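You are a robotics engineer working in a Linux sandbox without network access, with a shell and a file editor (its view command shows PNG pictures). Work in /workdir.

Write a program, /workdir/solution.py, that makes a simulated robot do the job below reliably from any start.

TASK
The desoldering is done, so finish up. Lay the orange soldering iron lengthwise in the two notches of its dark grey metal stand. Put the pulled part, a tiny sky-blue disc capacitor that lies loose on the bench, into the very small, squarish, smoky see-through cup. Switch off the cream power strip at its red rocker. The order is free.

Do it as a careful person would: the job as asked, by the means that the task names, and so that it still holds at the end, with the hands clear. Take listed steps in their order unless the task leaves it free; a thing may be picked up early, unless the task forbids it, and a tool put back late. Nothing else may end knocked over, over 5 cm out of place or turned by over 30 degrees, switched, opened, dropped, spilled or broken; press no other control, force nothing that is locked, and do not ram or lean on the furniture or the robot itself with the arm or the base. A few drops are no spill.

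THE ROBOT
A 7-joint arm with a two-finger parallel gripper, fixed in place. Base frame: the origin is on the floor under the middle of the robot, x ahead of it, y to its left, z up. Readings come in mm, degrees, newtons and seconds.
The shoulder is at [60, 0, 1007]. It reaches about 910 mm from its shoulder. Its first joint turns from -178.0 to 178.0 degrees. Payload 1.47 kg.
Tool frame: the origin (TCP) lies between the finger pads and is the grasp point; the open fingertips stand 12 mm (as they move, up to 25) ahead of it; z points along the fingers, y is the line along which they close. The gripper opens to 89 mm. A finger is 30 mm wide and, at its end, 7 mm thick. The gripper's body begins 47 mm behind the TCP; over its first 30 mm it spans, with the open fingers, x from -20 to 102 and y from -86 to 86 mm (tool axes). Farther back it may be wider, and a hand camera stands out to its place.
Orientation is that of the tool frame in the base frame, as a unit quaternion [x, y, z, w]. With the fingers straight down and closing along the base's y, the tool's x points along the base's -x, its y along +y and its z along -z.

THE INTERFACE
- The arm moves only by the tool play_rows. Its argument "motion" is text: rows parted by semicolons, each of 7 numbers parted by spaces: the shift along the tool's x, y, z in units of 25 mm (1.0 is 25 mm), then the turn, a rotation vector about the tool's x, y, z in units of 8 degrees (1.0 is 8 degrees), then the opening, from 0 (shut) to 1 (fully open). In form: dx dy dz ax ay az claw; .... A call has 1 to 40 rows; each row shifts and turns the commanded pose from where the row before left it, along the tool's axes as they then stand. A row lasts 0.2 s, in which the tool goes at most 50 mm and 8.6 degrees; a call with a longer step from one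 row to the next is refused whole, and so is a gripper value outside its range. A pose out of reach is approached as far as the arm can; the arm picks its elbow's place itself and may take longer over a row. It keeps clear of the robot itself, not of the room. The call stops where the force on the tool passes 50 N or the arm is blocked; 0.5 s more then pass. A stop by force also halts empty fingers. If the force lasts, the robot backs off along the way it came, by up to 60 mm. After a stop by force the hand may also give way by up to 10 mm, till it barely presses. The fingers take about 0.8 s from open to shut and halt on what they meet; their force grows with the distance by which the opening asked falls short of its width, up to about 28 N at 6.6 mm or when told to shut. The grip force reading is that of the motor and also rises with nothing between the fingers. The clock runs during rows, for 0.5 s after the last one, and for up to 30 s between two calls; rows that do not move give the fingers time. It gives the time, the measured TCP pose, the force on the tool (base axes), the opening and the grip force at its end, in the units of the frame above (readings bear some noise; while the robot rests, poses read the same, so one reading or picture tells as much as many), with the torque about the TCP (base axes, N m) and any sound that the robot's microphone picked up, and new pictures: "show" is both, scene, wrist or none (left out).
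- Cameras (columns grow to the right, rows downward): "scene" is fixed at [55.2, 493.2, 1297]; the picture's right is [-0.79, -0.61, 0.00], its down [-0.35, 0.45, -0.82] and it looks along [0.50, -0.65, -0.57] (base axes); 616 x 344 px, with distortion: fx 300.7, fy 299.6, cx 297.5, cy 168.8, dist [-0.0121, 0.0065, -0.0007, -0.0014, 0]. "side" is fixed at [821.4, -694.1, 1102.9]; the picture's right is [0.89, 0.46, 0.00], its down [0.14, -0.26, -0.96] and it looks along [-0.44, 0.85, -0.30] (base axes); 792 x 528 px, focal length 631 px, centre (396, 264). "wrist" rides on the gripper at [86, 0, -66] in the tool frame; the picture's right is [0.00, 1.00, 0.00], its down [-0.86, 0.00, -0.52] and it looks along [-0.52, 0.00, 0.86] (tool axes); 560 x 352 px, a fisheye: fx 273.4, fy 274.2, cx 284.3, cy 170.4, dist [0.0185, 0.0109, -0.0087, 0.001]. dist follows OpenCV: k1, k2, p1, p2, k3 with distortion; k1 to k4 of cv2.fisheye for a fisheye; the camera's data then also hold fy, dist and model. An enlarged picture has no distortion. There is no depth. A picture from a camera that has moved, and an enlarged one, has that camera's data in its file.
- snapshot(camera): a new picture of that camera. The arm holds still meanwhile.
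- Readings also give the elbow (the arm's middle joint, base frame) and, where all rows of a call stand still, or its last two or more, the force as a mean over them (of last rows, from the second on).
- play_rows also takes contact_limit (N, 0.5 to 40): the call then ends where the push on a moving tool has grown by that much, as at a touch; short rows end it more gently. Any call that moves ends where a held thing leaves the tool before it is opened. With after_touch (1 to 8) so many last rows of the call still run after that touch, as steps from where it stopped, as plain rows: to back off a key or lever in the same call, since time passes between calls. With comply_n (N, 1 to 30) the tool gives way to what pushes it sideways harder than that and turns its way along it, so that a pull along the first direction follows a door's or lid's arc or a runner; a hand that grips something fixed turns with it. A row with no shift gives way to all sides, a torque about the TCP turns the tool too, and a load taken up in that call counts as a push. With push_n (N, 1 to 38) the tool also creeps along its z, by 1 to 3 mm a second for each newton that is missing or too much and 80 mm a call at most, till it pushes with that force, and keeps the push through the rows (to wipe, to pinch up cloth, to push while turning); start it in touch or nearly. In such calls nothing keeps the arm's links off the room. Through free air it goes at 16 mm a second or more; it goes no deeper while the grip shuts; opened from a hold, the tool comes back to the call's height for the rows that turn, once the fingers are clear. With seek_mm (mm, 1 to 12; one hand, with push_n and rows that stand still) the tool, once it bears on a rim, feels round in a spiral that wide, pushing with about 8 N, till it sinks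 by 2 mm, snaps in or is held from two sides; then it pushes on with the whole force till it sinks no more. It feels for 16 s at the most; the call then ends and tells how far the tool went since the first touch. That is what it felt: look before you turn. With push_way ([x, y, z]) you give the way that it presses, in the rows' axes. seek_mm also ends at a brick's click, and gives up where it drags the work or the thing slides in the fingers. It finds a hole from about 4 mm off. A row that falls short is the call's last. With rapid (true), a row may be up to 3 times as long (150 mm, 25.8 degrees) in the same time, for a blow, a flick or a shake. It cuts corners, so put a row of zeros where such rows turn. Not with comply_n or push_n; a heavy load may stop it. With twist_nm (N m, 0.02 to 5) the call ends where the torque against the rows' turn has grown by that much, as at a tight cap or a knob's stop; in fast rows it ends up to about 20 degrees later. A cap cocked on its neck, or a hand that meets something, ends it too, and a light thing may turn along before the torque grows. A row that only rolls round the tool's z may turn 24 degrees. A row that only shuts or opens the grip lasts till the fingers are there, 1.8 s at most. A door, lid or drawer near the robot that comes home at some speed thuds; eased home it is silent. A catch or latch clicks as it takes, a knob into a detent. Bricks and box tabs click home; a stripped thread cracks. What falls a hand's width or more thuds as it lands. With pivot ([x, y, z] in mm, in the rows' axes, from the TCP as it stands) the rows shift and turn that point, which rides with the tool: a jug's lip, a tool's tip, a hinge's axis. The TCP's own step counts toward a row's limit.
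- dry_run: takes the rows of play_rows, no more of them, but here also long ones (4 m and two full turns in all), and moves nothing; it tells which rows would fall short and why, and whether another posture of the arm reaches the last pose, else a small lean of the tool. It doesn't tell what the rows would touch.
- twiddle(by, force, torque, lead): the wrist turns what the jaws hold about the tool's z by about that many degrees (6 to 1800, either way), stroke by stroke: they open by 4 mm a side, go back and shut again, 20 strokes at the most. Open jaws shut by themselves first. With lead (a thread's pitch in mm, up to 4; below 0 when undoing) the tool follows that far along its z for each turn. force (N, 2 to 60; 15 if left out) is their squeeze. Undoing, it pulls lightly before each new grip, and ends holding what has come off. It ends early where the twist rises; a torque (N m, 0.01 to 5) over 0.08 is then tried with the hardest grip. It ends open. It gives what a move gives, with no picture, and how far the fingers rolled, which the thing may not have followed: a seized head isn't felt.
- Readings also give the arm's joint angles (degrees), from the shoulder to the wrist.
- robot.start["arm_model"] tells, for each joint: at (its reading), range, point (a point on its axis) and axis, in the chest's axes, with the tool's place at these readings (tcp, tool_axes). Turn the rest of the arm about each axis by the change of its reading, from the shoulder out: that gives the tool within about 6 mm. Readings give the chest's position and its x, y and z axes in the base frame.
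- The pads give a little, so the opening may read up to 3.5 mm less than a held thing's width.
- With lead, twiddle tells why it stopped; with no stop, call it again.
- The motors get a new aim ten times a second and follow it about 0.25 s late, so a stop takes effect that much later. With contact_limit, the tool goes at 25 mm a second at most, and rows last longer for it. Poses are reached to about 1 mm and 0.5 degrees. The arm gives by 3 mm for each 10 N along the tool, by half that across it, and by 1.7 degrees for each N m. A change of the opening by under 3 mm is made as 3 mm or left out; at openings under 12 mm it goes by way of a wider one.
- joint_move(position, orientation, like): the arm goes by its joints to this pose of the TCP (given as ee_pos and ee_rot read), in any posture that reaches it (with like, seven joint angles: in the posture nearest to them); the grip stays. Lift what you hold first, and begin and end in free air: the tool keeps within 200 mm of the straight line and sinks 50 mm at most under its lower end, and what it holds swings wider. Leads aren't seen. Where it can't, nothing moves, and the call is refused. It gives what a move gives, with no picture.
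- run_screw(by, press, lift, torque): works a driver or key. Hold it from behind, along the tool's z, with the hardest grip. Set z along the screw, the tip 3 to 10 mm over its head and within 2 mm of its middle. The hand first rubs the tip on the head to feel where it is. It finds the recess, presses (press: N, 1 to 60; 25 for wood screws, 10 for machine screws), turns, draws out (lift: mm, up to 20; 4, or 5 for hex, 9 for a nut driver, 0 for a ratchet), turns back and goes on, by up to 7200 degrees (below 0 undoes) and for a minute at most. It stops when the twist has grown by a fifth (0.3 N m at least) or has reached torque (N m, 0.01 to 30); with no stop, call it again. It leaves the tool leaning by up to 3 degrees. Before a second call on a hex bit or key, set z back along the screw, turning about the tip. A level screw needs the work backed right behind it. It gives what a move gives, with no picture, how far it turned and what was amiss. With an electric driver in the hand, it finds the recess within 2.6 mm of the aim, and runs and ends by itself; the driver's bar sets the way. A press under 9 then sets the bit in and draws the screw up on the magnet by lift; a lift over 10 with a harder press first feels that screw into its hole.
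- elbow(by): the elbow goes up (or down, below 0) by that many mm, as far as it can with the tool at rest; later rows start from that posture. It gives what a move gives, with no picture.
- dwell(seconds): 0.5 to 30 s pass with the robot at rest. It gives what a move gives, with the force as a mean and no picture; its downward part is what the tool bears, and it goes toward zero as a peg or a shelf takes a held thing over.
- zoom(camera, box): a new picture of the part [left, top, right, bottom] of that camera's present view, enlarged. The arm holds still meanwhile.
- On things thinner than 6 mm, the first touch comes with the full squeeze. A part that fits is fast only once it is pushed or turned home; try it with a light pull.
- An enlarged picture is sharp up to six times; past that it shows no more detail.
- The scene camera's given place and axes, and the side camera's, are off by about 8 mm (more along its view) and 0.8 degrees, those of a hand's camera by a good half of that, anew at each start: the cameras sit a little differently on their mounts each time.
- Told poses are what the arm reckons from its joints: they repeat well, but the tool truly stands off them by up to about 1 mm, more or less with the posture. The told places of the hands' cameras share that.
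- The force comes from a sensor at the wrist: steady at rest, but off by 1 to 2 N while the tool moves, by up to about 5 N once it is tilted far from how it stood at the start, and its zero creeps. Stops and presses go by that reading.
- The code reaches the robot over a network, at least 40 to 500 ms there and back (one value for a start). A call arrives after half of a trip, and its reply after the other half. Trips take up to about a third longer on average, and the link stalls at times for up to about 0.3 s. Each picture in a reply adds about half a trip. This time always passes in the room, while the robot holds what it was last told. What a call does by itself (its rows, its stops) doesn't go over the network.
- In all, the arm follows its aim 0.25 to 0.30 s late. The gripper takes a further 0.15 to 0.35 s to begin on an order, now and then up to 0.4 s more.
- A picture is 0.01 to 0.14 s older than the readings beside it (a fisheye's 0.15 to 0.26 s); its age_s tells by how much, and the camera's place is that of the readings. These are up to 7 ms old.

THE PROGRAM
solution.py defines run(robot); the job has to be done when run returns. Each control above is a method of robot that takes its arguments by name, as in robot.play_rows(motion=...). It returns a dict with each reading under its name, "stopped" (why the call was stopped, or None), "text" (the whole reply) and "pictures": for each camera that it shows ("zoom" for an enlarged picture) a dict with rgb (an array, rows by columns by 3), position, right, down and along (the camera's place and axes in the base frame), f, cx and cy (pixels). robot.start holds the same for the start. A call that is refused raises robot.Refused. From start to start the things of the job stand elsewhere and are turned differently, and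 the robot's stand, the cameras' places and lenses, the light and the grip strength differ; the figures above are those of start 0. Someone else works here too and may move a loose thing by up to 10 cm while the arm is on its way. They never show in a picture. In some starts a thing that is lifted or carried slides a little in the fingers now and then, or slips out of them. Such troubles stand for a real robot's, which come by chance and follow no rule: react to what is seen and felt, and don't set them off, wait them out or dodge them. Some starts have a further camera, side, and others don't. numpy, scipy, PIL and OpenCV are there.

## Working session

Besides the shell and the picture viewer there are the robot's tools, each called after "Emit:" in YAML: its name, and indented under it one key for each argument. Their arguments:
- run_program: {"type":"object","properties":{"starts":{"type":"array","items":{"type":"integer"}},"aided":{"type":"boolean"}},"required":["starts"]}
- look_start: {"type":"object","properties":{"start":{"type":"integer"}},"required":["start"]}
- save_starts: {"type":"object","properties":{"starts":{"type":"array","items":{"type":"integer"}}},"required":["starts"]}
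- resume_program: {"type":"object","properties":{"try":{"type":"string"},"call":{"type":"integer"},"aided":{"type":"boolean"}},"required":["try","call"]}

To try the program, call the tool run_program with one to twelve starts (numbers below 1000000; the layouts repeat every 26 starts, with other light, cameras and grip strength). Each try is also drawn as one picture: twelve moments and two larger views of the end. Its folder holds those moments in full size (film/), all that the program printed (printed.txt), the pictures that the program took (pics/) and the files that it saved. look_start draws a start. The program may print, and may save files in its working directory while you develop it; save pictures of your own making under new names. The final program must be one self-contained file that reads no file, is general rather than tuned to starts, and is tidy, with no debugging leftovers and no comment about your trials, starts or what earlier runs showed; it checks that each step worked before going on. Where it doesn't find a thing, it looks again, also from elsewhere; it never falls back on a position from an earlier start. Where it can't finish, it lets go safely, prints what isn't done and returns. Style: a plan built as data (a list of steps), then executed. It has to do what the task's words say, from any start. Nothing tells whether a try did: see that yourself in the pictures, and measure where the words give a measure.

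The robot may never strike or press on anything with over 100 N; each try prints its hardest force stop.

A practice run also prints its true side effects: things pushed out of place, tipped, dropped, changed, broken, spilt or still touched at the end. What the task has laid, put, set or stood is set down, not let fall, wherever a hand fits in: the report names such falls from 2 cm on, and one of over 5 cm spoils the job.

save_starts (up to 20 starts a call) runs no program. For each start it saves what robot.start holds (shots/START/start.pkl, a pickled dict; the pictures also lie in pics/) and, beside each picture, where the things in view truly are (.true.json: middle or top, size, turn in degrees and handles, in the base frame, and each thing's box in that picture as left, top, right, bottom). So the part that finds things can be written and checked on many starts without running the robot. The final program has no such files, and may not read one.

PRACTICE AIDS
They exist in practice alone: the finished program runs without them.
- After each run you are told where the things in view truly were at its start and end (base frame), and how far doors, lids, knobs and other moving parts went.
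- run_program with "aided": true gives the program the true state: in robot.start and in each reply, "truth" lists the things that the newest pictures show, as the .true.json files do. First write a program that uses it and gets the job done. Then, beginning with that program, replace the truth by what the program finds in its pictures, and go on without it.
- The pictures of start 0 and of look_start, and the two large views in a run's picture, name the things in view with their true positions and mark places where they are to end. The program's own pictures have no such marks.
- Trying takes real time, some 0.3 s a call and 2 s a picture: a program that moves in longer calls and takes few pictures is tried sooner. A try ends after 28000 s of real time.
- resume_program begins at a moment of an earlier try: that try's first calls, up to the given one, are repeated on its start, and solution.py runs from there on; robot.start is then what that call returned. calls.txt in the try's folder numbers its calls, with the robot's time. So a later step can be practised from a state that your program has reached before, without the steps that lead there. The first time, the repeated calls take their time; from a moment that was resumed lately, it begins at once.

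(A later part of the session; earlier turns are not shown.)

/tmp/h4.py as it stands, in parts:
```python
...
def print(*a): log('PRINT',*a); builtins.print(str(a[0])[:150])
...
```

```bash
cd /workdir && sed -n 520,980p solution.py
```

```text
    rays = [normed(point - picture.eye) for picture, point in zip(pictures, points)]
    across = [np.eye(3) - np.outer(ray, ray) for ray in rays]
    return np.linalg.solve(sum(across), sum(a @ picture.eye for a, picture in zip(across, pictures)))


def triangulated(pictures, sightings, back, front):
    """A thing's true place and slope from how two points on its axis appear in the pictures."""
    a, b = (meeting_point(pictures, [s.point([x, 0, 0]) for s in sightings]) for x in (back, front))
    way = normed(b - a)
    return Sighting((a + b - way * (back + front)) / 2, bearing(way), float(np.degrees(np.arcsin(way[2]))))


def brush(picture, z, size):
    """A round kernel that is about size mm wide at the level z."""
    pixels = int(size / picture.grain(at_height(picture.eye, z))) | 1
    return cv2.getStructuringElement(cv2.MORPH_ELLIPSE, (pixels, pixels))


def patches(mask, picture, z, smallest):
    """The patches of a mask that cover at least so many mm² at the level z, each as
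    the pixels of its hull and the middle, length and width of the box round it."""
    for contour in cv2.findContours(mask, cv2.RETR_EXTERNAL, cv2.CHAIN_APPROX_SIMPLE)[0]:
        hull = cv2.convexHull(contour)[:, 0]
        middle, sides, angle = cv2.minAreaRect(picture.on_level(hull, z)[:, :2].astype(np.float32))
        box = Sighting(at_height(middle, z), angle + 90 * (sides[1] > sides[0]))
        width, length = np.sort(sides) + picture.grain(box.pos)
        if length * width >= smallest and cv2.contourArea(hull) > 0:
            yield hull, box, length, width


def colours(picture, sighting, points):
    """The picture's colours at points given in a thing's own frame."""
    return sampled(picture.rgb, picture.project(sighting.point(points)))


def redness(rgb):
    return (rgb[..., 0] - rgb[..., 1:].max(-1)) / (rgb[..., 0] + rgb[..., 1] + 20)


def blueness(rgb):
    return (rgb[..., 2] - rgb[..., 0]) / (rgb[..., 2] + rgb[..., 0] + 10)


def is_orange(rgb):
    return redness(rgb) > 0.25


@dataclass(frozen=True)
class Thing:
    """How to find a thing: spot(picture, bench) gives likely places in a wide picture,
    measure(workplace, guess) takes a closer look and gives the thing's place or None."""
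    name: str
    spot: Callable
    measure: Callable


# ----------------------------------------------------------- the capacitor
# Its origin is the middle of its disc; x points along its leads.

DISC_MIDDLE, CAPACITOR_MIDDLE = 2.0, 3.5
LEADS = Shape(0.5, *([(5.5, y, -0.8), (10.5, y, -0.8)] for y in (-3.1, -2.3, 2.3, 3.1)))


def blue_discs(picture, z, blue=0.33):
    """Blue spots of the disc's size; their score tells how round they are."""
    smooth = blurred(picture.rgb, 0.8)
    tinted = (blueness(smooth) > blue) & (smooth[..., 2] > 1.05 * smooth[..., 1])
    mask = cv2.morphologyEx(tinted.astype(np.uint8), cv2.MORPH_OPEN, brush(picture, z, 1.3))
    for hull, box, length, width in patches(mask, picture, z, 15):
        slack = 2 * picture.grain(box.pos)
        if 7 - slack < length < 12 + slack:
            moments = cv2.moments(hull)
            middle = np.array([moments["m10"], moments["m01"]]) / moments["m00"]
            yield Sighting(picture.on_level(middle, z), box.yaw, score=width / length)


def disc_near(picture, point, within):
    discs = [(apart(disc.pos, point), disc) for disc in blue_discs(picture, point[2])]
    return cheapest([(within, None)] + discs)


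def spot_capacitor(picture, bench):
    """Small blue discs, best where they are round and lie by themselves."""
    for blue in (0.33, 0.2):
        for disc in blue_discs(picture, bench + DISC_MIDDLE, blue):
            own, around = colours(picture, disc, ring(2.5)), colours(picture, disc, ring(14) + ring(20))
            busy = np.percentile(np.abs(np.log((around + 10) / (np.median(around, 0) + 10))).max(1), 80)
            crowded = min(busy, 0.6) + np.mean(blueness(around) > 0.3)
            yield replace(disc, score=0.3 * disc.score + np.mean(blueness(own)) - crowded)


def measure_capacitor(place, guess):
    """Place the disc from two sides, and find its leads. Near where it was last,
    it may also stand on edge or have its leads hidden."""
    pictures, discs = place.read_closely(lambda picture, _: disc_near(picture, guess.pos, 25),
                                         Sighting(guess.pos, azimuth(guess.pos)), 230, 35, views=2)
    if not discs:
        return None
    pos = meeting_point(pictures, [disc.pos for disc in discs])
    views = [(picture, edge_field(picture.rgb, max(0.8, 0.25 / picture.grain(pos)), 0.1)) for picture in pictures]
    turns = [Sighting(pos, yaw) for yaw in range(0, 360, 3)]
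    capacitor = likeliest(replace(turn, score=np.mean([support(LEADS, turn, *view) for view in views]))
                          for turn in turns)[0]
    last = place.known.get(CAPACITOR)
    if last and apart(last.pos, pos) < 250 and (capacitor.score < 0.15 or max(d.score for d in discs) < 0.72):
        return Sighting(pos, discs[0].yaw)
    return capacitor if capacitor.score > 0.15 else None


# ----------------------------------------------------------------- the cup
# Its origin lies on the bench under its middle.

CUP_HEIGHT, CUP_INSIDE = 20.0, 13.5
CUP_RIM = Shape(1.5, outline(32.5, 32.5, corner=7, z=CUP_HEIGHT))
CUP_TINT = np.log([0.73, 0.70, 0.61])


def spot_cup(picture, bench):
    """Rounded squares of the cup's size, best where the ground shows through dimmed."""
    places = picture.footprint(bench + CUP_HEIGHT, 1.5)
    for found in sweep(CUP_RIM, picture, places, np.arange(0, 90, 10), 0.08, count=8):
        cup = replace(found, pos=at_height(found.pos, bench))
        inside = np.median(colours(picture, cup, ring(7, z=10) + ring(11, z=15)), 0)
        around = np.median(colours(picture, cup, ring(30)), 0)
        off_tint = np.linalg.norm(np.log((inside + 5) / (around + 5)) - CUP_TINT)
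        yield replace(cup, score=found.score - 0.4 * min(off_tint, 0.5))


def read_cup(picture, guess):
    """Fit the rim; part of it may be hidden where the cup was surely seen before."""
    cup = fit(CUP_RIM, picture, guess, (1.5, 0.8, 0.45), 0.05)
    return cup if cup.score > (0.5 if guess.sure and apart(cup.pos, guess.pos) < 6 else 0.75) else None


def measure_cup(place, guess):
    _, cups = place.read_closely(read_cup, guess, 240, 40, views=1)
    return cups[0] if cups else None


# -------------------------------------------------------------- the rocker
# Its origin is the middle of its face; x points from the O to the I. The
# strip is off when the face rises along x, that is when the O is down.

ROCKER_HEIGHT = 35.0
ROCKER_FACE = Shape(0.7, ring(3.55, x=-5), ring(2.05, x=-5), outline(7, 1.55, x=5.8),
                    outline(25.3, 14.4, corner=2, z=-1.5))


def spot_rocker(picture, bench):
    """Red patches of the rocker's size, best where cream lies all round them."""
    z = bench + ROCKER_HEIGHT
    red = redness(blurred(picture.rgb, 0.8)) > 0.2
    mask = cv2.morphologyEx(red.astype(np.uint8), cv2.MORPH_CLOSE, brush(picture, z, 8))
    for _, box, length, width in patches(mask, picture, z, 70):
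        around = colours(picture, box, ring(19))
        cream = (around[:, 1] > 60) & (np.abs(redness(around)) < 0.15) & (around[:, 0] > around[:, 2])
        if length < 45:
            yield replace(box, score=cream.mean() - abs(length - 25) / 40 - abs(width - 15) / 40)


def read_rocker(picture, guess):
    """Fit the face with its O and I, unless glare washes it out."""
    found = sweep(ROCKER_FACE, picture, grid(guess.pos, 30, 0.35), np.arange(0, 360, 5), 0.5)[0]
    face = fit(ROCKER_FACE, picture, found, (0.6, 0.3), 0.5)
    red = redness(colours(picture, face, list(product(range(-8, 9, 2), (-4.7, 4.7), [0])))) > 0.12
    return face if face.score > 0.35 and red.mean() > 0.58 else None


def measure_rocker(place, guess):
    pictures, faces = place.read_closely(read_rocker, guess, 220, 40, views=2)
    if not faces or abs(wrap(faces[0].yaw - faces[1].yaw)) > 20:
        return None
    rocker = replace(triangulated(pictures, faces, -6, 6), pos=(faces[0].pos + faces[1].pos) / 2)
    return rocker if abs(rocker.rise) > 4 else None


# --------------------------------------------------------------- the stand
# Its origin lies on the bench under its middle; x points to the narrow notch.

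def notched_plate(x, floor, floor_width, horns):
    side = [(x, 28, 6), (x, 28, horns), (x, 25, horns), (x, floor_width / 2, floor)]
    return side + [(x, -y, z) for _, y, z in side[::-1]]


NOTCHES = [(-80, 33, 22, 58), (72, 43, 8, 67)]
STAND_BASE = Shape(4, outline(200, 70, z=6))
STAND_PLATES = Shape(3, *(notched_plate(x + face, *notch) for face in (-1.5, 1.5) for x, *notch in NOTCHES))
IRON_IN_STAND = np.array([-12.0, 0.0, 48.0])


def spot_stand(picture, bench):
    """Rectangles of the size of the stand's base, best where they are plain inside."""
    places = picture.footprint(bench + 6, 3.0)
    for found in sweep(STAND_BASE, picture, places, np.arange(0, 180, 3), 0.1, count=3):
        inside = colours(picture, found, list(product(range(-45, 46, 9), range(-26, 27, 13), [0])))
        plain = inside[~is_orange(inside)]
        busy = np.std(np.log(plain + 10), 0).max() if len(plain) > 10 else 1.0
        yield Sighting(at_height(found.pos, bench), found.yaw, score=found.score - 0.5 * max(0, busy - 0.25))


def read_stand(picture, guess):
    """Fit the base, and tell its two ends apart by the notched plates."""
    starts = [replace(guess, pos=guess.point([x, 0, 0])) for x in (0, -16, 16)]
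    base = likeliest(fit(STAND_BASE, picture, start, (3, 1.2, 0.6), 0.1) for start in starts)[0]
    if guess.sure and base.score > 0.55 and apart(base.pos, guess.pos) < 6:
        return base
    edges = edge_field(picture.rgb, 1.0, 0.1)
    ways = [replace(base, yaw=base.yaw + turn) for turn in (0, 180)]
    plates = [support(STAND_PLATES, way, picture, edges) for way in ways]
    if base.score > 0.55 and max(plates) > max(0.2, min(plates) + 0.12):
        return ways[np.argmax(plates)]
    return None


def measure_stand(place, guess):
    _, stands = place.read_closely(read_stand, guess, 340, 150, views=1)
    return stands[0] if stands else None


# ---------------------------------------------------------------- the iron
# Its origin lies on its axis, halfway along its whole length; x points to the tip.

IRON_AXIS, IRON_RISE = 15.5, 2.5
HANDLE_BACK, HANDLE_FRONT = -104.5, 55.5
HANDLE_PROFILE = [(-104, 14), (-10, 14.5), (15, 12), (33, 17), (42, 13), (52, 20)]
HANDLE = Shape(2, *([(x, side * y, 0) for x, y in HANDLE_PROFILE] for side in (-1, 1)),
               [(-106, -12, 0), (-106, 12, 0)], [(58, -18, 0), (58, 18, 0)])


def spot_iron(picture, bench):
    """The orange shape that is most like the iron's handle."""
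    orange = picture.repainted(np.dstack([is_orange(picture.rgb) * np.float32(200)] * 3))
    found = sweep(HANDLE, orange, picture.footprint(bench + IRON_AXIS, 3.0), np.arange(0, 360, 5), 2.0)
    return [iron for iron in found if iron.score > 0.15]


def orange_places(picture, z):
    return picture.on_level(np.argwhere(is_orange(picture.rgb))[:, ::-1], z)


def read_iron(picture, guess):
    """Centre a guess on the orange pixels round it, with the flaring end ahead."""
    places = orange_places(picture, guess.pos[2])
    length, centre = HANDLE_FRONT - HANDLE_BACK, (HANDLE_FRONT + HANDLE_BACK) / 2
    handle = Sighting(guess.pos + centre * unit(guess.yaw), guess.yaw)
    for _ in range(4):
        own = handle.own(places).reshape(-1, 3)
        x, y, _ = own[(np.abs(own[:, 0]) < 0.65 * length) & (np.abs(own[:, 1]) < 26)].T
        if len(x) * picture.grain(handle.pos) ** 2 < 2000:
            return None
        slope, offset = np.polyfit(x, y, 1)
        ends = np.percentile(x, [0.3, 99.7])
        handle = Sighting(handle.point([ends.mean(), offset, 0]), handle.yaw + np.degrees(slope))
    whole = picture.shows(handle.point([[side * (np.ptp(ends) / 2 + 6), 0, 0] for side in (-1, 1)])).all()
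    if not (whole and 0.8 < np.ptp(ends) / length < 1.35):
        return None
    back, front = (np.std(y[np.abs(x - end) < 9]) / np.std(y[np.abs(x - 0.46 * end) < 8]) for end in ends)
    yaw = handle.yaw + 180 * (back > front)
    return Sighting(handle.pos - centre * unit(yaw), yaw)


def measure_iron(place, guess):
    """Place the handle from two sides, and once more at the height that this gives."""
    pictures, _ = place.read_closely(read_iron, guess, 320, 155, views=2)
    for _ in range(2):
        seen = [read_iron(picture, guess) for picture in pictures]
        if not seen or not all(seen) or abs(wrap(seen[0].yaw - seen[1].yaw)) > 30:
            return None
        guess = triangulated(pictures, seen, -80, 30)
    return guess


CAPACITOR = Thing("the capacitor", spot_capacitor, measure_capacitor)
CUP = Thing("the cup", spot_cup, measure_cup)
ROCKER = Thing("the strip's rocker", spot_rocker, measure_rocker)
STAND = Thing("the iron's stand", spot_stand, measure_stand)
IRON = Thing("the iron", spot_iron, measure_iron)


# ----------------------------------------------------------- the workplace

# Rounds of pictures from high up: how far from the shoulder, and at which azimuths.
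SURVEYS = [(440, (-20, 15, 50, 85)), (330, (100, 65, 30, -5, -40)), (600, (-50, -22, 6, 34, 62, 90))]
SURVEY_HEIGHT = SHOULDER[2] + 200

# The slants to look from, for one picture of a thing and for two.
SLANTS = {1: (0, 18, -18), 2: (18, -18, 0, 32)}

# Heights of the tool over the bench: to look from, and to travel at.
LOOK_HEIGHT, TRAVEL_HEIGHT = 115.0, 170.0


class Workplace:
    """The arm, its camera, and what has been seen of the bench so far."""

    def __init__(self, robot):
        self.robot = robot
        self.arm = Arm(robot)
        self.mount = np.zeros(6)
        self.calibrated = False
        self.bench = None
        self.survey = []
        self.known = {}
        self.held = None
        self.grasp = None
        self.carry = None
        self.way_in = None
        self.doubts = []
        self.snags = []
        self.times_laid = 0

    def go(self, pose):
        """Bring the hand to a pose well above the bench; False if it is out of reach."""
        arm = self.arm
        swing = abs(roll_between(arm.aim, pose, arm.joints[6])) + np.linalg.norm(pose.lean - arm.aim.lean)
        if apart(arm.aim.pos, pose.pos) < 170 and swing < 45 and abs(arm.joints[2]) < 25:
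            arm.rise(min(pose.pos[2], self.bench + LOOK_HEIGHT))
            if arm.move(pose):
                return True
        return arm.travel(pose, self.bench + TRAVEL_HEIGHT)

    def zoom(self, point, reach):
        """An enlarged picture of what lies within reach of a point."""
        self.arm.pause()
        lens, pose = self.robot.start["pictures"]["wrist"], self.arm.pose
        local = (pose.rot * CAMERA_AXES).inv().apply(point - pose.point(CAMERA_IN_TOOL))
        off_axis = np.arctan2(np.hypot(*local[:2]), local[2])
        size = np.array(lens["rgb"].shape[1::-1])
        half = np.clip(lens["f"] * np.arctan2(reach, np.linalg.norm(local)), 45, size.min() / 2)
        middle = [lens["cx"], lens["cy"]] + lens["f"] * off_axis * normed(local[:2] + 1e-9)
        middle = np.clip(middle, half, size - half)
        box = [int(value) for value in (*(middle - half), *(middle + half))]
        return Picture(self.robot.zoom(camera="wrist", box=box)["pictures"]["zoom"], self.mount)

    def look(self, point, distance, reach, **view):
        self.go(viewpoint(point, distance, lowest=self.bench + LOOK_HEIGHT, **view))
        return self.zoom(point, reach)

    def read_closely(self, read, guess, distance, reach, views):
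        """So many close pictures of a thing, with what read finds in them. Glare or
        the cord may spoil a picture, and then one from another side takes its place."""
        pictures, sightings = [], []
        for slant in SLANTS[views]:
            picture = self.look(guess.pos, distance, reach, slant=slant * unit(guess.yaw + 90))
            sighting = read(picture, guess)
            if sighting:
                pictures.append(picture)
                sightings.append(sighting)
            if len(pictures) == views:
                return pictures, sightings
        return [], []

    def look_round(self, radius, azimuths):
        """Take a round of wide pictures, which from now on are the survey."""
        self.survey = []
        for angle in azimuths:
            below = at_height(SHOULDER + radius * unit(angle), SURVEY_HEIGHT - 300)
            pose = viewpoint(below, 300)
            self.arm.travel(pose, min(pose.pos[2], SHOULDER[2] - 50))
            self.survey.append(self.zoom(below, 300))

    def spotted(self, thing, pictures, count):
        """The likeliest few places of a thing in some wide pictures."""
        pictures = [Picture(picture.data, self.mount) for picture in pictures]
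        best = []
        for seen in likeliest(s for picture in pictures for s in thing.spot(picture, self.bench)):
            if apart(seen.pos, SHOULDER) < REACH and all(apart(seen.pos, other.pos) > 60 for other in best):
                best.append(seen)
        return best[:count]

    def guesses(self, thing):
        """Where to look for a thing: where it was last, round there, and where surveys suggest."""
        last = self.known.get(thing)
        if last and last.sure:
            yield last
        if last:
            yield from self.spotted(thing, [self.look(last.pos, 350, 270)], 2)
        for survey in SURVEYS if last else [None] + SURVEYS:
            if survey:
                self.look_round(*survey)
            for rough in self.spotted(thing, self.survey, 3):
                yield from self.spotted(thing, [self.look(rough.pos, 350, 270)], 1)

    def locate(self, thing):
        """Find a thing afresh and measure its place."""
        for guess in self.guesses(thing):
            found = thing.measure(self, guess)
            if found:
                self.known[thing] = replace(found, sure=True)
                return self.known[thing]
        raise Setback(f"{thing.name} was not found")

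    def confirm(self, thing, seen_there):
        """Have a thing found afresh if a last glance misses it, unless that was done for this very place."""
        pos = self.known[thing].pos
        if not seen_there and all(apart(pos, doubt) > 4 for doubt in self.doubts):
            self.doubts.append(pos)
            raise Setback(f"{thing.name} is not where it was")

    def crowding(self, pose, opening, obstacles):
        """How many points of obstacles, or of places that stopped the fingers before, lie under the open fingers."""
        points = np.vstack([obstacles, *self.snags])
        x, y, _ = np.abs(Pose(pose.pos, pose.heading).own(points)).T
        return int(np.sum((x < FINGER_HALF_WIDTH + 1) & (y < opening / 2 + FINGER_THICKNESS + 1)))

    def require_depth(self, z):
        """Remember the place if something has kept the fingers from coming down to z."""
        pose, reach = self.arm.pose, self.arm.width / 2 + FINGER_THICKNESS
        if pose.pos[2] > z:
            across = np.linspace(-FINGER_HALF_WIDTH, FINGER_HALF_WIDTH, 10)
            self.snags.append(pose.point(list(product(across, np.linspace(-reach, reach, 12), [FINGERTIP]))))
            raise Setback("something is in the fingers' way")

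    def take(self, thing, narrowest, widest):
        """Shut the fingers on a thing."""
        self.arm.grip(0)
        self.held, self.grasp = thing, self.arm.aim
        require(narrowest < self.arm.width < widest, f"the fingers did not shut on {thing.name}")

    def holding(self):
        return self.held is not None and self.arm.width > (15 if self.held is IRON else 2.5)

    def release(self):
        """Open the fingers a little at a time, and draw the hand out upward."""
        width = self.arm.width
        for wider in (3, 6, 9, 12, 22) if self.held is IRON else (13,):
            self.arm.grip(width + wider)
        self.known[self.held] = Sighting(at_height(self.arm.pose.pos, self.bench))
        self.held = None
        self.withdraw()

    def withdraw(self):
        self.arm.rise(self.arm.aim.pos[2] + 30, 10)
        self.arm.rise(self.bench + LOOK_HEIGHT + 20)
        self.arm.grip(FULL_OPENING)

    def let_go_safely(self):
        """After a setback: put back what is still held, and get the hand clear."""
        arm = self.arm
        arm.grip(arm.claw * FULL_OPENING)
        if self.holding():
            if apart(arm.aim.pos, self.grasp.pos) > 5:
                arm.rise(self.bench + TRAVEL_HEIGHT - 30, 12)
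                arm.move(self.grasp.lifted_to(arm.aim.pos[2]), 14, 3)
            arm.move(arm.aim.lifted_to(self.bench + FINGERTIP), 3, contact_limit=3)
        if self.held:
            self.release()
        elif self.bench is not None:
            self.withdraw()


# -------------------------------------------------- steps: getting to know

# Views of the capacitor that pin down the camera's mount.
CALIBRATION_VIEWS = [dict(distance=240, turn=0), dict(distance=240, turn=120, aside=130),
                     dict(distance=240, turn=150), dict(distance=450, turn=90),
                     dict(distance=450, turn=-90), dict(distance=240, turn=-150),
                     dict(distance=240, turn=-120, aside=-130)]
CALIBRATION_SLANTS = [(28, 90), (28, -90)]
```

```bash
cd /workdir && sed -n 980,1420p solution.py
```

```text
def bench_is_known(place):
    return place.bench is not None


def survey_bench(place):
    place.look_round(*SURVEYS[0])
    place.bench = bench_level(place.survey)


def camera_is_calibrated(place):
    return place.calibrated


def find_capacitor(place):
    place.locate(CAPACITOR)


def calibrate_on_capacitor(place):
    capacitor = place.known[CAPACITOR]
    views = CALIBRATION_VIEWS + [dict(distance=230, slant=slant * unit(azimuth(capacitor.pos) + side), turn=side)
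                                 for slant, side in CALIBRATION_SLANTS]
    pictures, pixels = [], []
    for view in views:
        picture = place.look(capacitor.pos, reach=35, **view)
        disc = disc_near(picture, capacitor.pos, 25)
        if disc:
            pictures.append(picture)
            pixels.append(picture.project(disc.pos))
    require(len(pictures) >= len(views) - 2, "the capacitor was lost from view")
    mount, pos, misses = calibrate(pictures, pixels, capacitor.pos)
    require(misses.max() < 3, "the views of the capacitor disagree")
    place.mount, place.bench, place.calibrated = mount, pos[2] - DISC_MIDDLE, True
    place.known[CAPACITOR] = replace(capacitor, pos=pos)


def stand_is_known(place):
    return STAND in place.known


def find_stand(place):
    place.locate(STAND)


# ---------------------------------------------------- steps: the capacitor

CAPACITOR_OPENING = 29.0
CAPACITOR_CARRY = 42.0
STAND_BERTH = (140.0, 90.0)


def capacitor_is_in_cup(place):
    cup, capacitor = place.locate(CUP), place.known.get(CAPACITOR)
    if not capacitor or apart(capacitor.pos, cup.pos) > 60:
        return False
    _, discs = place.read_closely(lambda picture, _: disc_near(picture, cup.pos + 5 * UP, CUP_INSIDE),
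                                  cup, 240, 40, views=1)
    return bool(discs)


def clutter_round(place, capacitor):
    """Points of the bench near the capacitor that show the edges of larger things."""
    places = grid(capacitor.pos, 45, 1.0)
    edges = edge_field(place.look(capacitor.pos, 240, 55).chart(places), 1.0, 0.3)
    _, labels, stats, _ = cv2.connectedComponentsWithStats((np.linalg.norm(edges, axis=2) > 0.6).astype(np.uint8))
    points = places[(labels > 0) & (stats[labels, cv2.CC_STAT_AREA] > 120)]
    return points[[apart(point, capacitor.point([2, 0, 0])) > 11 for point in points]]


def plan_pinch(place):
    """Choose a pinch across the leads that is clear of other things. Where
    one lies close, the fingers come down beside the disc and slide over it."""
    capacitor, cup = place.known[CAPACITOR], place.known[CUP]
    require(apart(capacitor.pos, cup.pos) > CUP_INSIDE, "the capacitor seems to be in the cup already")
    rim = cup.point(CUP_RIM.points)
    obstacles = np.vstack([clutter_round(place, capacitor)] + [rim] * 10)
    options = []
    for turn, side in product(range(0, 360, 15), (0, -1, 1)):
        way_in, pinch = (pose_with([side * x, 0, FINGERTIP - DISC_MIDDLE], capacitor.pos, capacitor.yaw + turn)
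                         for x in (20, 9))
        crowding = [place.crowding(pose, CAPACITOR_OPENING, obstacles) for pose in (way_in, pinch)]
        awkward = 10 * strain(pinch) + abs(posture(pinch)[0][6]) / 20 + abs(wrap(2 * turn)) / 2 + 40 * abs(side)
        options.append((2 * crowding[0] + 0.4 * crowding[1] + awkward, (way_in, pinch)))
    place.way_in, place.grasp = cheapest(options)


def reach_over_capacitor(place):
    capacitor = place.known[CAPACITOR]
    require(place.go(place.way_in.shifted(100 * UP)), "the capacitor is out of reach")
    place.arm.claw = CAPACITOR_OPENING / FULL_OPENING
    place.arm.glide(place.way_in.shifted(55 * UP))
    place.confirm(CAPACITOR, disc_near(place.zoom(capacitor.pos, 35), capacitor.pos, 4))


def pick_up_capacitor(place):
    """Feel for the bench with the fingertips, and pinch the disc just above it."""
    arm, way_in = place.arm, place.way_in
    arm.glide(way_in.shifted(45 * UP), 15)
    if arm.move(way_in.shifted(7 * UP), 4, contact_limit=4):
        arm.move(way_in.shifted(-8 * UP), 0.8, contact_limit=2.5)
    place.require_depth(way_in.pos[2] + 3.5)
    arm.move(place.grasp.lifted_to(arm.aim.pos[2] + 0.6), 1.5, contact_limit=4)
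    place.take(CAPACITOR, 2.5, 18)
    arm.glide(arm.aim.lifted_to(max(place.bench + FINGERTIP + CAPACITOR_CARRY, arm.aim.pos[2] + 15)), 12)
    require(place.holding(), "the capacitor slipped out")


def stand_is_between(place, a, b):
    stand = place.known.get(STAND)
    return stand is None or any(np.all(np.abs(stand.own(point)[:2]) < STAND_BERTH) for point in np.linspace(a, b))


def carry_capacitor_to_cup(place):
    """Carry it low unless the stand is in the way, and stop where the camera sees the cup."""
    arm, cup = place.arm, place.known[CUP]
    poses = [pose_with([22, 0, FINGERTIP], cup.pos + CAPACITOR_CARRY * UP, arm.aim.heading + turn)
             for turn in range(-180, 180, 10)]
    hover = cheapest([(10 * strain(pose) + abs(wrap(pose.heading - arm.aim.heading)), pose) for pose in poses])
    if stand_is_between(place, arm.aim.pos, hover.pos):
        arm.glide(arm.aim.lifted_to(place.bench + LOOK_HEIGHT), 12)
    arm.glide(hover.lifted_to(max(hover.pos[2], arm.aim.pos[2])), 20)
    arm.glide(hover, 15)
    seen = read_cup(place.zoom(cup.pos + CUP_HEIGHT * UP, 40), cup)
    place.confirm(CUP, seen and apart(seen.pos, cup.pos) < 4)


def centre_capacitor_over_cup(place):
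    """See where the disc sits between the fingers, and bring the middle of disc and leads over the cup."""
    arm, capacitor, grasp = place.arm, place.known[CAPACITOR], place.grasp
    expected = arm.pose.point([grasp.own(capacitor.pos)[0], 0, FINGERTIP - 1])
    disc = disc_near(place.zoom(expected, 25), expected, 8)
    require(place.holding(), "the capacitor slipped out")
    leads = grasp.rot.inv().apply(unit(capacitor.yaw))[0] * CAPACITOR_MIDDLE * (capacitor.score > 0)
    middle = [arm.pose.own(disc.pos if disc else expected)[0] + leads, 0, FINGERTIP]
    arm.glide(pose_with(middle, place.known[CUP].pos + (CUP_HEIGHT + 12) * UP, arm.aim.heading), 10)


def let_capacitor_into_cup(place):
    """The fingers do not fit into the cup, so they open just over its rim."""
    arm = place.arm
    arm.move(arm.aim.lifted_to(place.bench + CUP_HEIGHT + FINGERTIP + 2), 2, contact_limit=2.5)
    require(place.holding(), "the capacitor slipped out")
    place.release()


# ------------------------------------------------------- steps: the switch

PRESS_POINT, PRESS_LEAN, PRESS_FORCE = np.array([-10.5, 0.0, 0.0]), 20.0, 43.0


def strip_is_off(place):
    return place.locate(ROCKER).rise > 0


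def touch_rocker(place):
    """Set an edge of the shut fingertips on the rocker's O end."""
    arm, rocker = place.arm, place.known[ROCKER]
    poses = [pose_with([side * FINGER_HALF_WIDTH, 0, FINGERTIP], rocker.point(PRESS_POINT),
                       rocker.yaw + 90 - 90 * side, PRESS_LEAN * unit(rocker.yaw)) for side in (-1, 1)]
    touch = cheapest([(strain(poses[0]), poses[0]), (strain(poses[1]) + 5, poses[1])])
    require(place.go(touch.shifted(80 * UP)), "the rocker is out of reach")
    reds = spot_rocker(place.zoom(rocker.pos, 130), place.bench)
    place.confirm(ROCKER, any(apart(red.pos, rocker.pos) < 6 for red in reds))
    arm.grip(0)
    arm.glide(touch.shifted(30 * UP), 20)
    arm.settle(touch.shifted(30 * UP))
    require(arm.move(arm.aim.shifted(-20 * UP), 4, contact_limit=5), "something lies over the rocker")
    require(not arm.move(arm.aim.shifted(-20 * UP), 1, contact_limit=3), "the fingers missed the rocker")


def press_rocker(place):
    """Push until it clicks, steering against the fingertip's creep toward the pivot."""
    arm, inward = place.arm, unit(place.known[ROCKER].yaw)
    start = arm.pose.pos
    for _ in range(30):
        if "click" in arm.reply["text"] or np.linalg.norm(arm.force) > PRESS_FORCE or arm.pose.pos[2] < start[2] - 9:
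            break
        creep = (arm.pose.pos - start) @ inward
        arm.move(arm.aim.shifted(-1.5 * UP - inward * (0.5 + 0.4 * np.clip(creep, -1.2, 2))), 1)
    place.withdraw()


# --------------------------------------------------------- steps: the iron

IRON_OPENING = 55.0
GRIP_PLACES = (-20.0, -40.0, -4.0)
GRIP_DEPTH = 13.5
SEATED = IRON_IN_STAND[2] + GRIP_DEPTH
CARRY_HEIGHT, CARRY_ARCH = 115.0, 110.0
CORD_END = -150.0
CORD_FROM_ROCKER = np.array([40.0, 80.0, 0.0])


@dataclass
class Carry:
    """A way to bring the iron to its stand. facing is 1 when the camera is over
    the cord's end of the iron and -1 when it is over the flange."""
    grasp: Pose
    facing: int
    lean: float
    beside: np.ndarray
    path: list


def laid_on_cord(place):
    """After a first lay, an iron that slopes down toward its tip has the cord under its handle."""
    return place.times_laid == 1 and place.known[IRON].rise < -0.5


def iron_is_in_stand(place):
    """True when the iron lies along the stand in both notches; a first lay has to be well centred."""
    stand, iron = place.locate(STAND), place.locate(IRON)
    along = stand.own(iron.pos)[0] - IRON_IN_STAND[0]
    at_notches = np.array([stand.own(iron.point([x - IRON_IN_STAND[0] - along, 0, 0])) for x, *_ in NOTCHES])
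    off = np.abs(at_notches - IRON_IN_STAND)[:, 1:].max(0)
    return (abs(wrap(iron.yaw - stand.yaw)) < 10 and off[0] < 7 and off[1] < 11
            and abs(along) < (5.5 if place.times_laid < 3 else 16) and not laid_on_cord(place))


def over_stand(stand, iron_ahead, facing, lean, z):
    """The pose that holds the iron, whose origin lies iron_ahead of the fingers, over its seat."""
    pos = stand.point(IRON_IN_STAND - [iron_ahead, 0, 0])
    return Pose(at_height(pos, z), stand.yaw + 90 - 90 * facing, lean * unit(stand.yaw))


def arched_path(start, end, roll, cord_end, anchor, pull, rows):
    """Poses that take the cord's end up, in toward where the cord comes from, and
    over, while the hand turns by roll. That keeps the slack from sweeping the bench."""
    a, b = (at_height(Pose(pose.pos, pose.heading).point(cord_end) - anchor, 0) for pose in (start, end))
    near, far = np.linalg.norm(a), np.linalg.norm(b)
    size = min(1.0, abs(roll) / 140)
    path = []
    for time in np.arange(1, rows + 1) / rows:
        share, arch = np.clip((time - 0.2 * size) / (1 - 0.4 * size), 0, 1), size * min(1, 4 * time, 4 * (1 - time))
        radius = near + (far - near) * share
        radius += (pull * min(near, far) - radius) * arch
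        point = anchor + radius * unit(bearing(a) + wrap(bearing(b) - bearing(a)) * share)
        z = start.pos[2] + (end.pos[2] - start.pos[2]) * share + arch * CARRY_ARCH
        pose = pose_with(cord_end, at_height(point, z), start.heading + roll * share)
        pose.lean = start.lean + (end.lean - start.lean) * share
        path.append(pose.lifted_to(np.clip(ceiling(pose), z - arch * CARRY_ARCH, z)))
    return path


def winding(angles):
    """How far from zero a run of angles gets, counted on past half a turn."""
    return float(np.abs(np.unwrap(angles, period=360)).max())


def plan_carry(place):
    """Choose the grasp and the way to the stand that are easiest on the arm and the cord."""
    iron, stand = place.known[IRON], place.known[STAND]
    rocker = place.known.get(ROCKER)
    anchor = rocker.point(CORD_FROM_ROCKER) if rocker else iron.point([2 * CORD_END, 0, 0])
    plates = stand.point(STAND_PLATES.points)
    grip = cheapest([(place.crowding(Pose(iron.point([x, 0, 0]), iron.yaw), IRON_OPENING, plates) + rank, x)
                     for rank, x in enumerate(GRIP_PLACES)])
    pitch = np.clip(iron.rise - IRON_RISE, -20, 20) if abs(iron.rise - IRON_RISE) > 4 else 0.0
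    height = max(place.bench + CARRY_HEIGHT, iron.pos[2] + GRIP_DEPTH + 55)
    beside = 85 * unit(stand.yaw + 90) * np.sign(stand.own(anchor)[1])
    short = wrap(stand.yaw - iron.yaw)
    options = []
    for facing, outward, roll, pull in product((1, -1), (0, 8, 16), (short, short - 360 * np.sign(short)),
                                               (0.65, 0.8, 1.0)):
        lean = outward * unit(azimuth(iron.pos))
        grasp = pose_with([0, 0, GRIP_DEPTH], iron.point([grip, 0, 0]), iron.yaw + 90 - 90 * facing,
                          lean + pitch * unit(iron.yaw))
        lean_along = lean @ unit(iron.yaw)
        end = over_stand(stand, -grip, facing, lean_along, place.bench + CARRY_HEIGHT + 25)
        cord_end = np.array([-facing * (CORD_END - grip), 0, 0])
        route = (grasp.lifted_to(height), end.shifted(beside), roll, cord_end, anchor, pull)
        poses = [grasp] + arched_path(*route, 24) + [end]
        cords = [pose.point(cord_end) - anchor for pose in poses]
        kink = winding([wrap(pose.heading + 90 - 90 * facing - bearing(cord)) for pose, cord in zip(poses, cords)])
        last_joint = winding([posture(pose)[0][6] for pose in poses])
        cost = (100 * pull + max(np.hypot(*cord[:2]) for cord in cords) + 300 * (kink > 180) + 5 * outward
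                + 0.3 * last_joint + 1000 * (last_joint > 180) + 10 * max(strain(pose, 180) for pose in poses))
        length = sum(np.linalg.norm(a.pos - b.pos) for a, b in zip(poses[1:-2], poses[2:-1]))
        options.append((cost, (grasp, facing, lean_along, route, int(max(length / 11, abs(roll) / 1.85)) + 2)))
    grasp, facing, lean_along, route, rows = cheapest(options)
    place.carry = Carry(grasp, facing, lean_along, beside, arched_path(*route, rows))


def reach_over_iron(place):
    iron, grasp = place.known[IRON], place.carry.grasp
    require(place.arm.travel(grasp.shifted(115 * UP), place.bench + TRAVEL_HEIGHT), "the iron is out of reach")
    seen = read_iron(place.zoom(iron.pos, 300), iron)
    place.confirm(IRON, seen and np.all(np.abs(iron.own(seen.pos)[:2]) < [15, 5]))


def pick_up_iron(place):
    arm, carry = place.arm, place.carry
    arm.claw = (IRON_OPENING if len(place.snags) < 2 else IRON_OPENING - 12) / FULL_OPENING
    arm.glide(carry.grasp.shifted(65 * UP), 12)
    arm.move(carry.grasp, 5, contact_limit=8)
    place.require_depth(carry.grasp.pos[2] + 8)
    place.take(IRON, 20, 37)
    arm.glide(carry.grasp.lifted_to(carry.path[0].pos[2]), 12)
    require(place.holding(), "the iron slipped out")


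def glance_at_stand(place):
    """The stand as it shows beside the held iron, or None."""
    stand = place.known[STAND]
    picture = place.zoom(stand.pos, 300)
    readings = (read_stand(picture, guess) for guess in [stand] + likeliest(spot_stand(picture, place.bench)))
    return next((seen for seen in readings if seen and abs(wrap(seen.yaw - stand.yaw)) < 45), None)


def carry_iron_to_stand(place):
    """Stop beside the stand and see where it is now, if need be from farther off."""
    arm, stand = place.arm, place.known[STAND]
    require(arm.follow(place.carry.path), arm.stopped or "the arm fell short of a pose")
    seen = glance_at_stand(place)
    if not seen:
        arm.move(arm.aim.shifted(place.carry.beside + arm.aim.rot.apply([40, 0, -60])), 12)
        seen = glance_at_stand(place)
    place.confirm(STAND, seen)
    if seen and (apart(seen.pos, stand.pos) > 4 or abs(wrap(seen.yaw - stand.yaw)) > 2):
        place.known[STAND] = seen


def iron_ahead(place):
    """How far the held iron's origin lies ahead of the fingers, from the handle's end under the camera."""
    pose, facing = place.arm.pose, place.carry.facing
    picture = place.zoom(pose.point([40, 0, GRIP_DEPTH]), 300)
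    rays = pose.rot.inv().apply(picture.rays(np.argwhere(is_orange(picture.rgb))[:, ::-1])).reshape(-1, 3)
    eye = pose.own(picture.eye)
    x, y, _ = (eye + rays * (GRIP_DEPTH - eye[2]) / rays[:, 2:]).T
    x = x[(np.abs(y) < 16) & (x > 0)]
    require(place.holding() and len(x) > 2000, "the iron slipped out")
    end = np.percentile(x, 99.9)
    return -end - HANDLE_BACK if facing > 0 else end - HANDLE_FRONT


def lower_until_touch(place):
    """Lower the iron over its seat until it touches; gives how far above the seat that is."""
    arm, carry, stand = place.arm, place.carry, place.known[STAND]
    ahead = -place.known[IRON].own(carry.grasp.point([0, 0, GRIP_DEPTH]))[0]
    arm.glide(over_stand(stand, ahead, carry.facing, carry.lean, place.bench + CARRY_HEIGHT), 10, 3)
    ahead = iron_ahead(place)
    require(-15 < ahead < 52, "the iron sits badly in the fingers")
    above = over_stand(stand, ahead, carry.facing, carry.lean, place.bench + SEATED + 34)
    arm.glide(above, 8, 3)
    arm.settle(above)
    return feel_for_notches(place)


def feel_for_notches(place):
    touched = not place.arm.move(place.arm.aim.lifted_to(place.bench + SEATED - 14), 1.5, contact_limit=3)
    require(place.holding(), "the iron slipped out")
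    require(touched, "the iron did not meet the notches")
    return place.arm.pose.pos[2] - place.bench - SEATED


def draw_cord_off_stand(place):
    """Lift the cord out of the notch, and take it back behind the stand's rear plate."""
    arm = place.arm
    behind = replace(arm.aim, pos=place.known[STAND].point([-122, 0, 0]) + place.carry.beside)
    for pose in (arm.aim.lifted_to(place.bench + 210), behind.lifted_to(place.bench + 210),
                 behind.lifted_to(place.bench + CARRY_HEIGHT)):
        arm.move(pose, 12)
        require(place.holding(), "the iron slipped out")


def lower_iron_into_notches(place):
    """Keep the cord out of the notches; a touch well above the seat means that it lies in one."""
    if laid_on_cord(place):
        draw_cord_off_stand(place)
    height = lower_until_touch(place)
    if height > 6.5:
        draw_cord_off_stand(place)
        height = lower_until_touch(place)
    for _ in range(4):
        if height < 5:
            return
        height, before = feel_for_notches(place), height
        if height > before - 2:
            return
    raise Setback("the iron did not come to rest")


def let_go_of_iron(place):
    place.release()
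    place.times_laid += 1


# ---------------------------------------------------------------- the plan

@dataclass
class Task:
    """A goal, the check that it is reached, and the steps that lead to it."""
    goal: str
    reached: Callable
    steps: list
    attempts: int


SURVEY = Task("survey the bench", bench_is_known, [survey_bench], 2)
CALIBRATE = Task("calibrate the hand camera", camera_is_calibrated, [find_capacitor, calibrate_on_capacitor], 3)
FIND_STAND = Task("find the iron's stand", stand_is_known, [find_stand], 1)
STOW_CAPACITOR = Task("put the capacitor into the cup", capacitor_is_in_cup,
                      [find_capacitor, plan_pinch, reach_over_capacitor, pick_up_capacitor,
                       carry_capacitor_to_cup, centre_capacitor_over_cup, let_capacitor_into_cup], 12)
SWITCH_OFF = Task("switch off the power strip", strip_is_off, [touch_rocker, press_rocker], 4)
REST_IRON = Task("lay the iron in its stand", iron_is_in_stand,
                 [plan_carry, reach_over_iron, pick_up_iron, carry_iron_to_stand,
                  lower_iron_into_notches, let_go_of_iron], 12)

JOB = [STOW_CAPACITOR, SWITCH_OFF, REST_IRON]

# A task that is already reached is only checked, so going through the job a second
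# time makes sure that nothing was undone while the iron and its cord were moved.
PLAN = [SURVEY, CALIBRATE, FIND_STAND, *JOB, *JOB]


def carry_out(task, place):
    """Run a task's steps until its check passes; False if its attempts run out."""
    for attempts_left in range(task.attempts, -1, -1):
        try:
            if task.reached(place):
                return True
            for step in task.steps if attempts_left else []:
                step(place)
        except (Setback, ValueError, place.robot.Refused) as setback:
            print(f"Setback while trying to {task.goal}: {setback}")
            place.let_go_safely()
    return False


def run(robot):
    place = Workplace(robot)
    failed = []
    for task in PLAN:
        if task not in failed and (SURVEY in failed or not carry_out(task, place)):
            failed.append(task)
    undone = [task.goal for task in JOB if task in failed]
    if undone:
        print(f"Not done: {'; '.join(undone)}.")
    else:
        print("The capacitor is in the cup, the strip is off and the iron lies in its stand.")
```

```bash
cd /workdir && python3 -c "
import random
random.seed(47)
order=[4,21,3,5,6,14,20,0,9,12,17,24, 1,2,7,8,10,11,13,15,16,18,19,22, 23,25]
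print([l+26*random.randint(10,38000) for l in order])"
```

```text
[599772, 106803, 733255, 943623, 773272, 972856, 585514, 438880, 873427, 658930, 668919, 69964, 713389, 40562, 174831, 1334, 449758, 820805, 931775, 15823, 537982, 967374, 729033, 392258, 405363, 891877]
```

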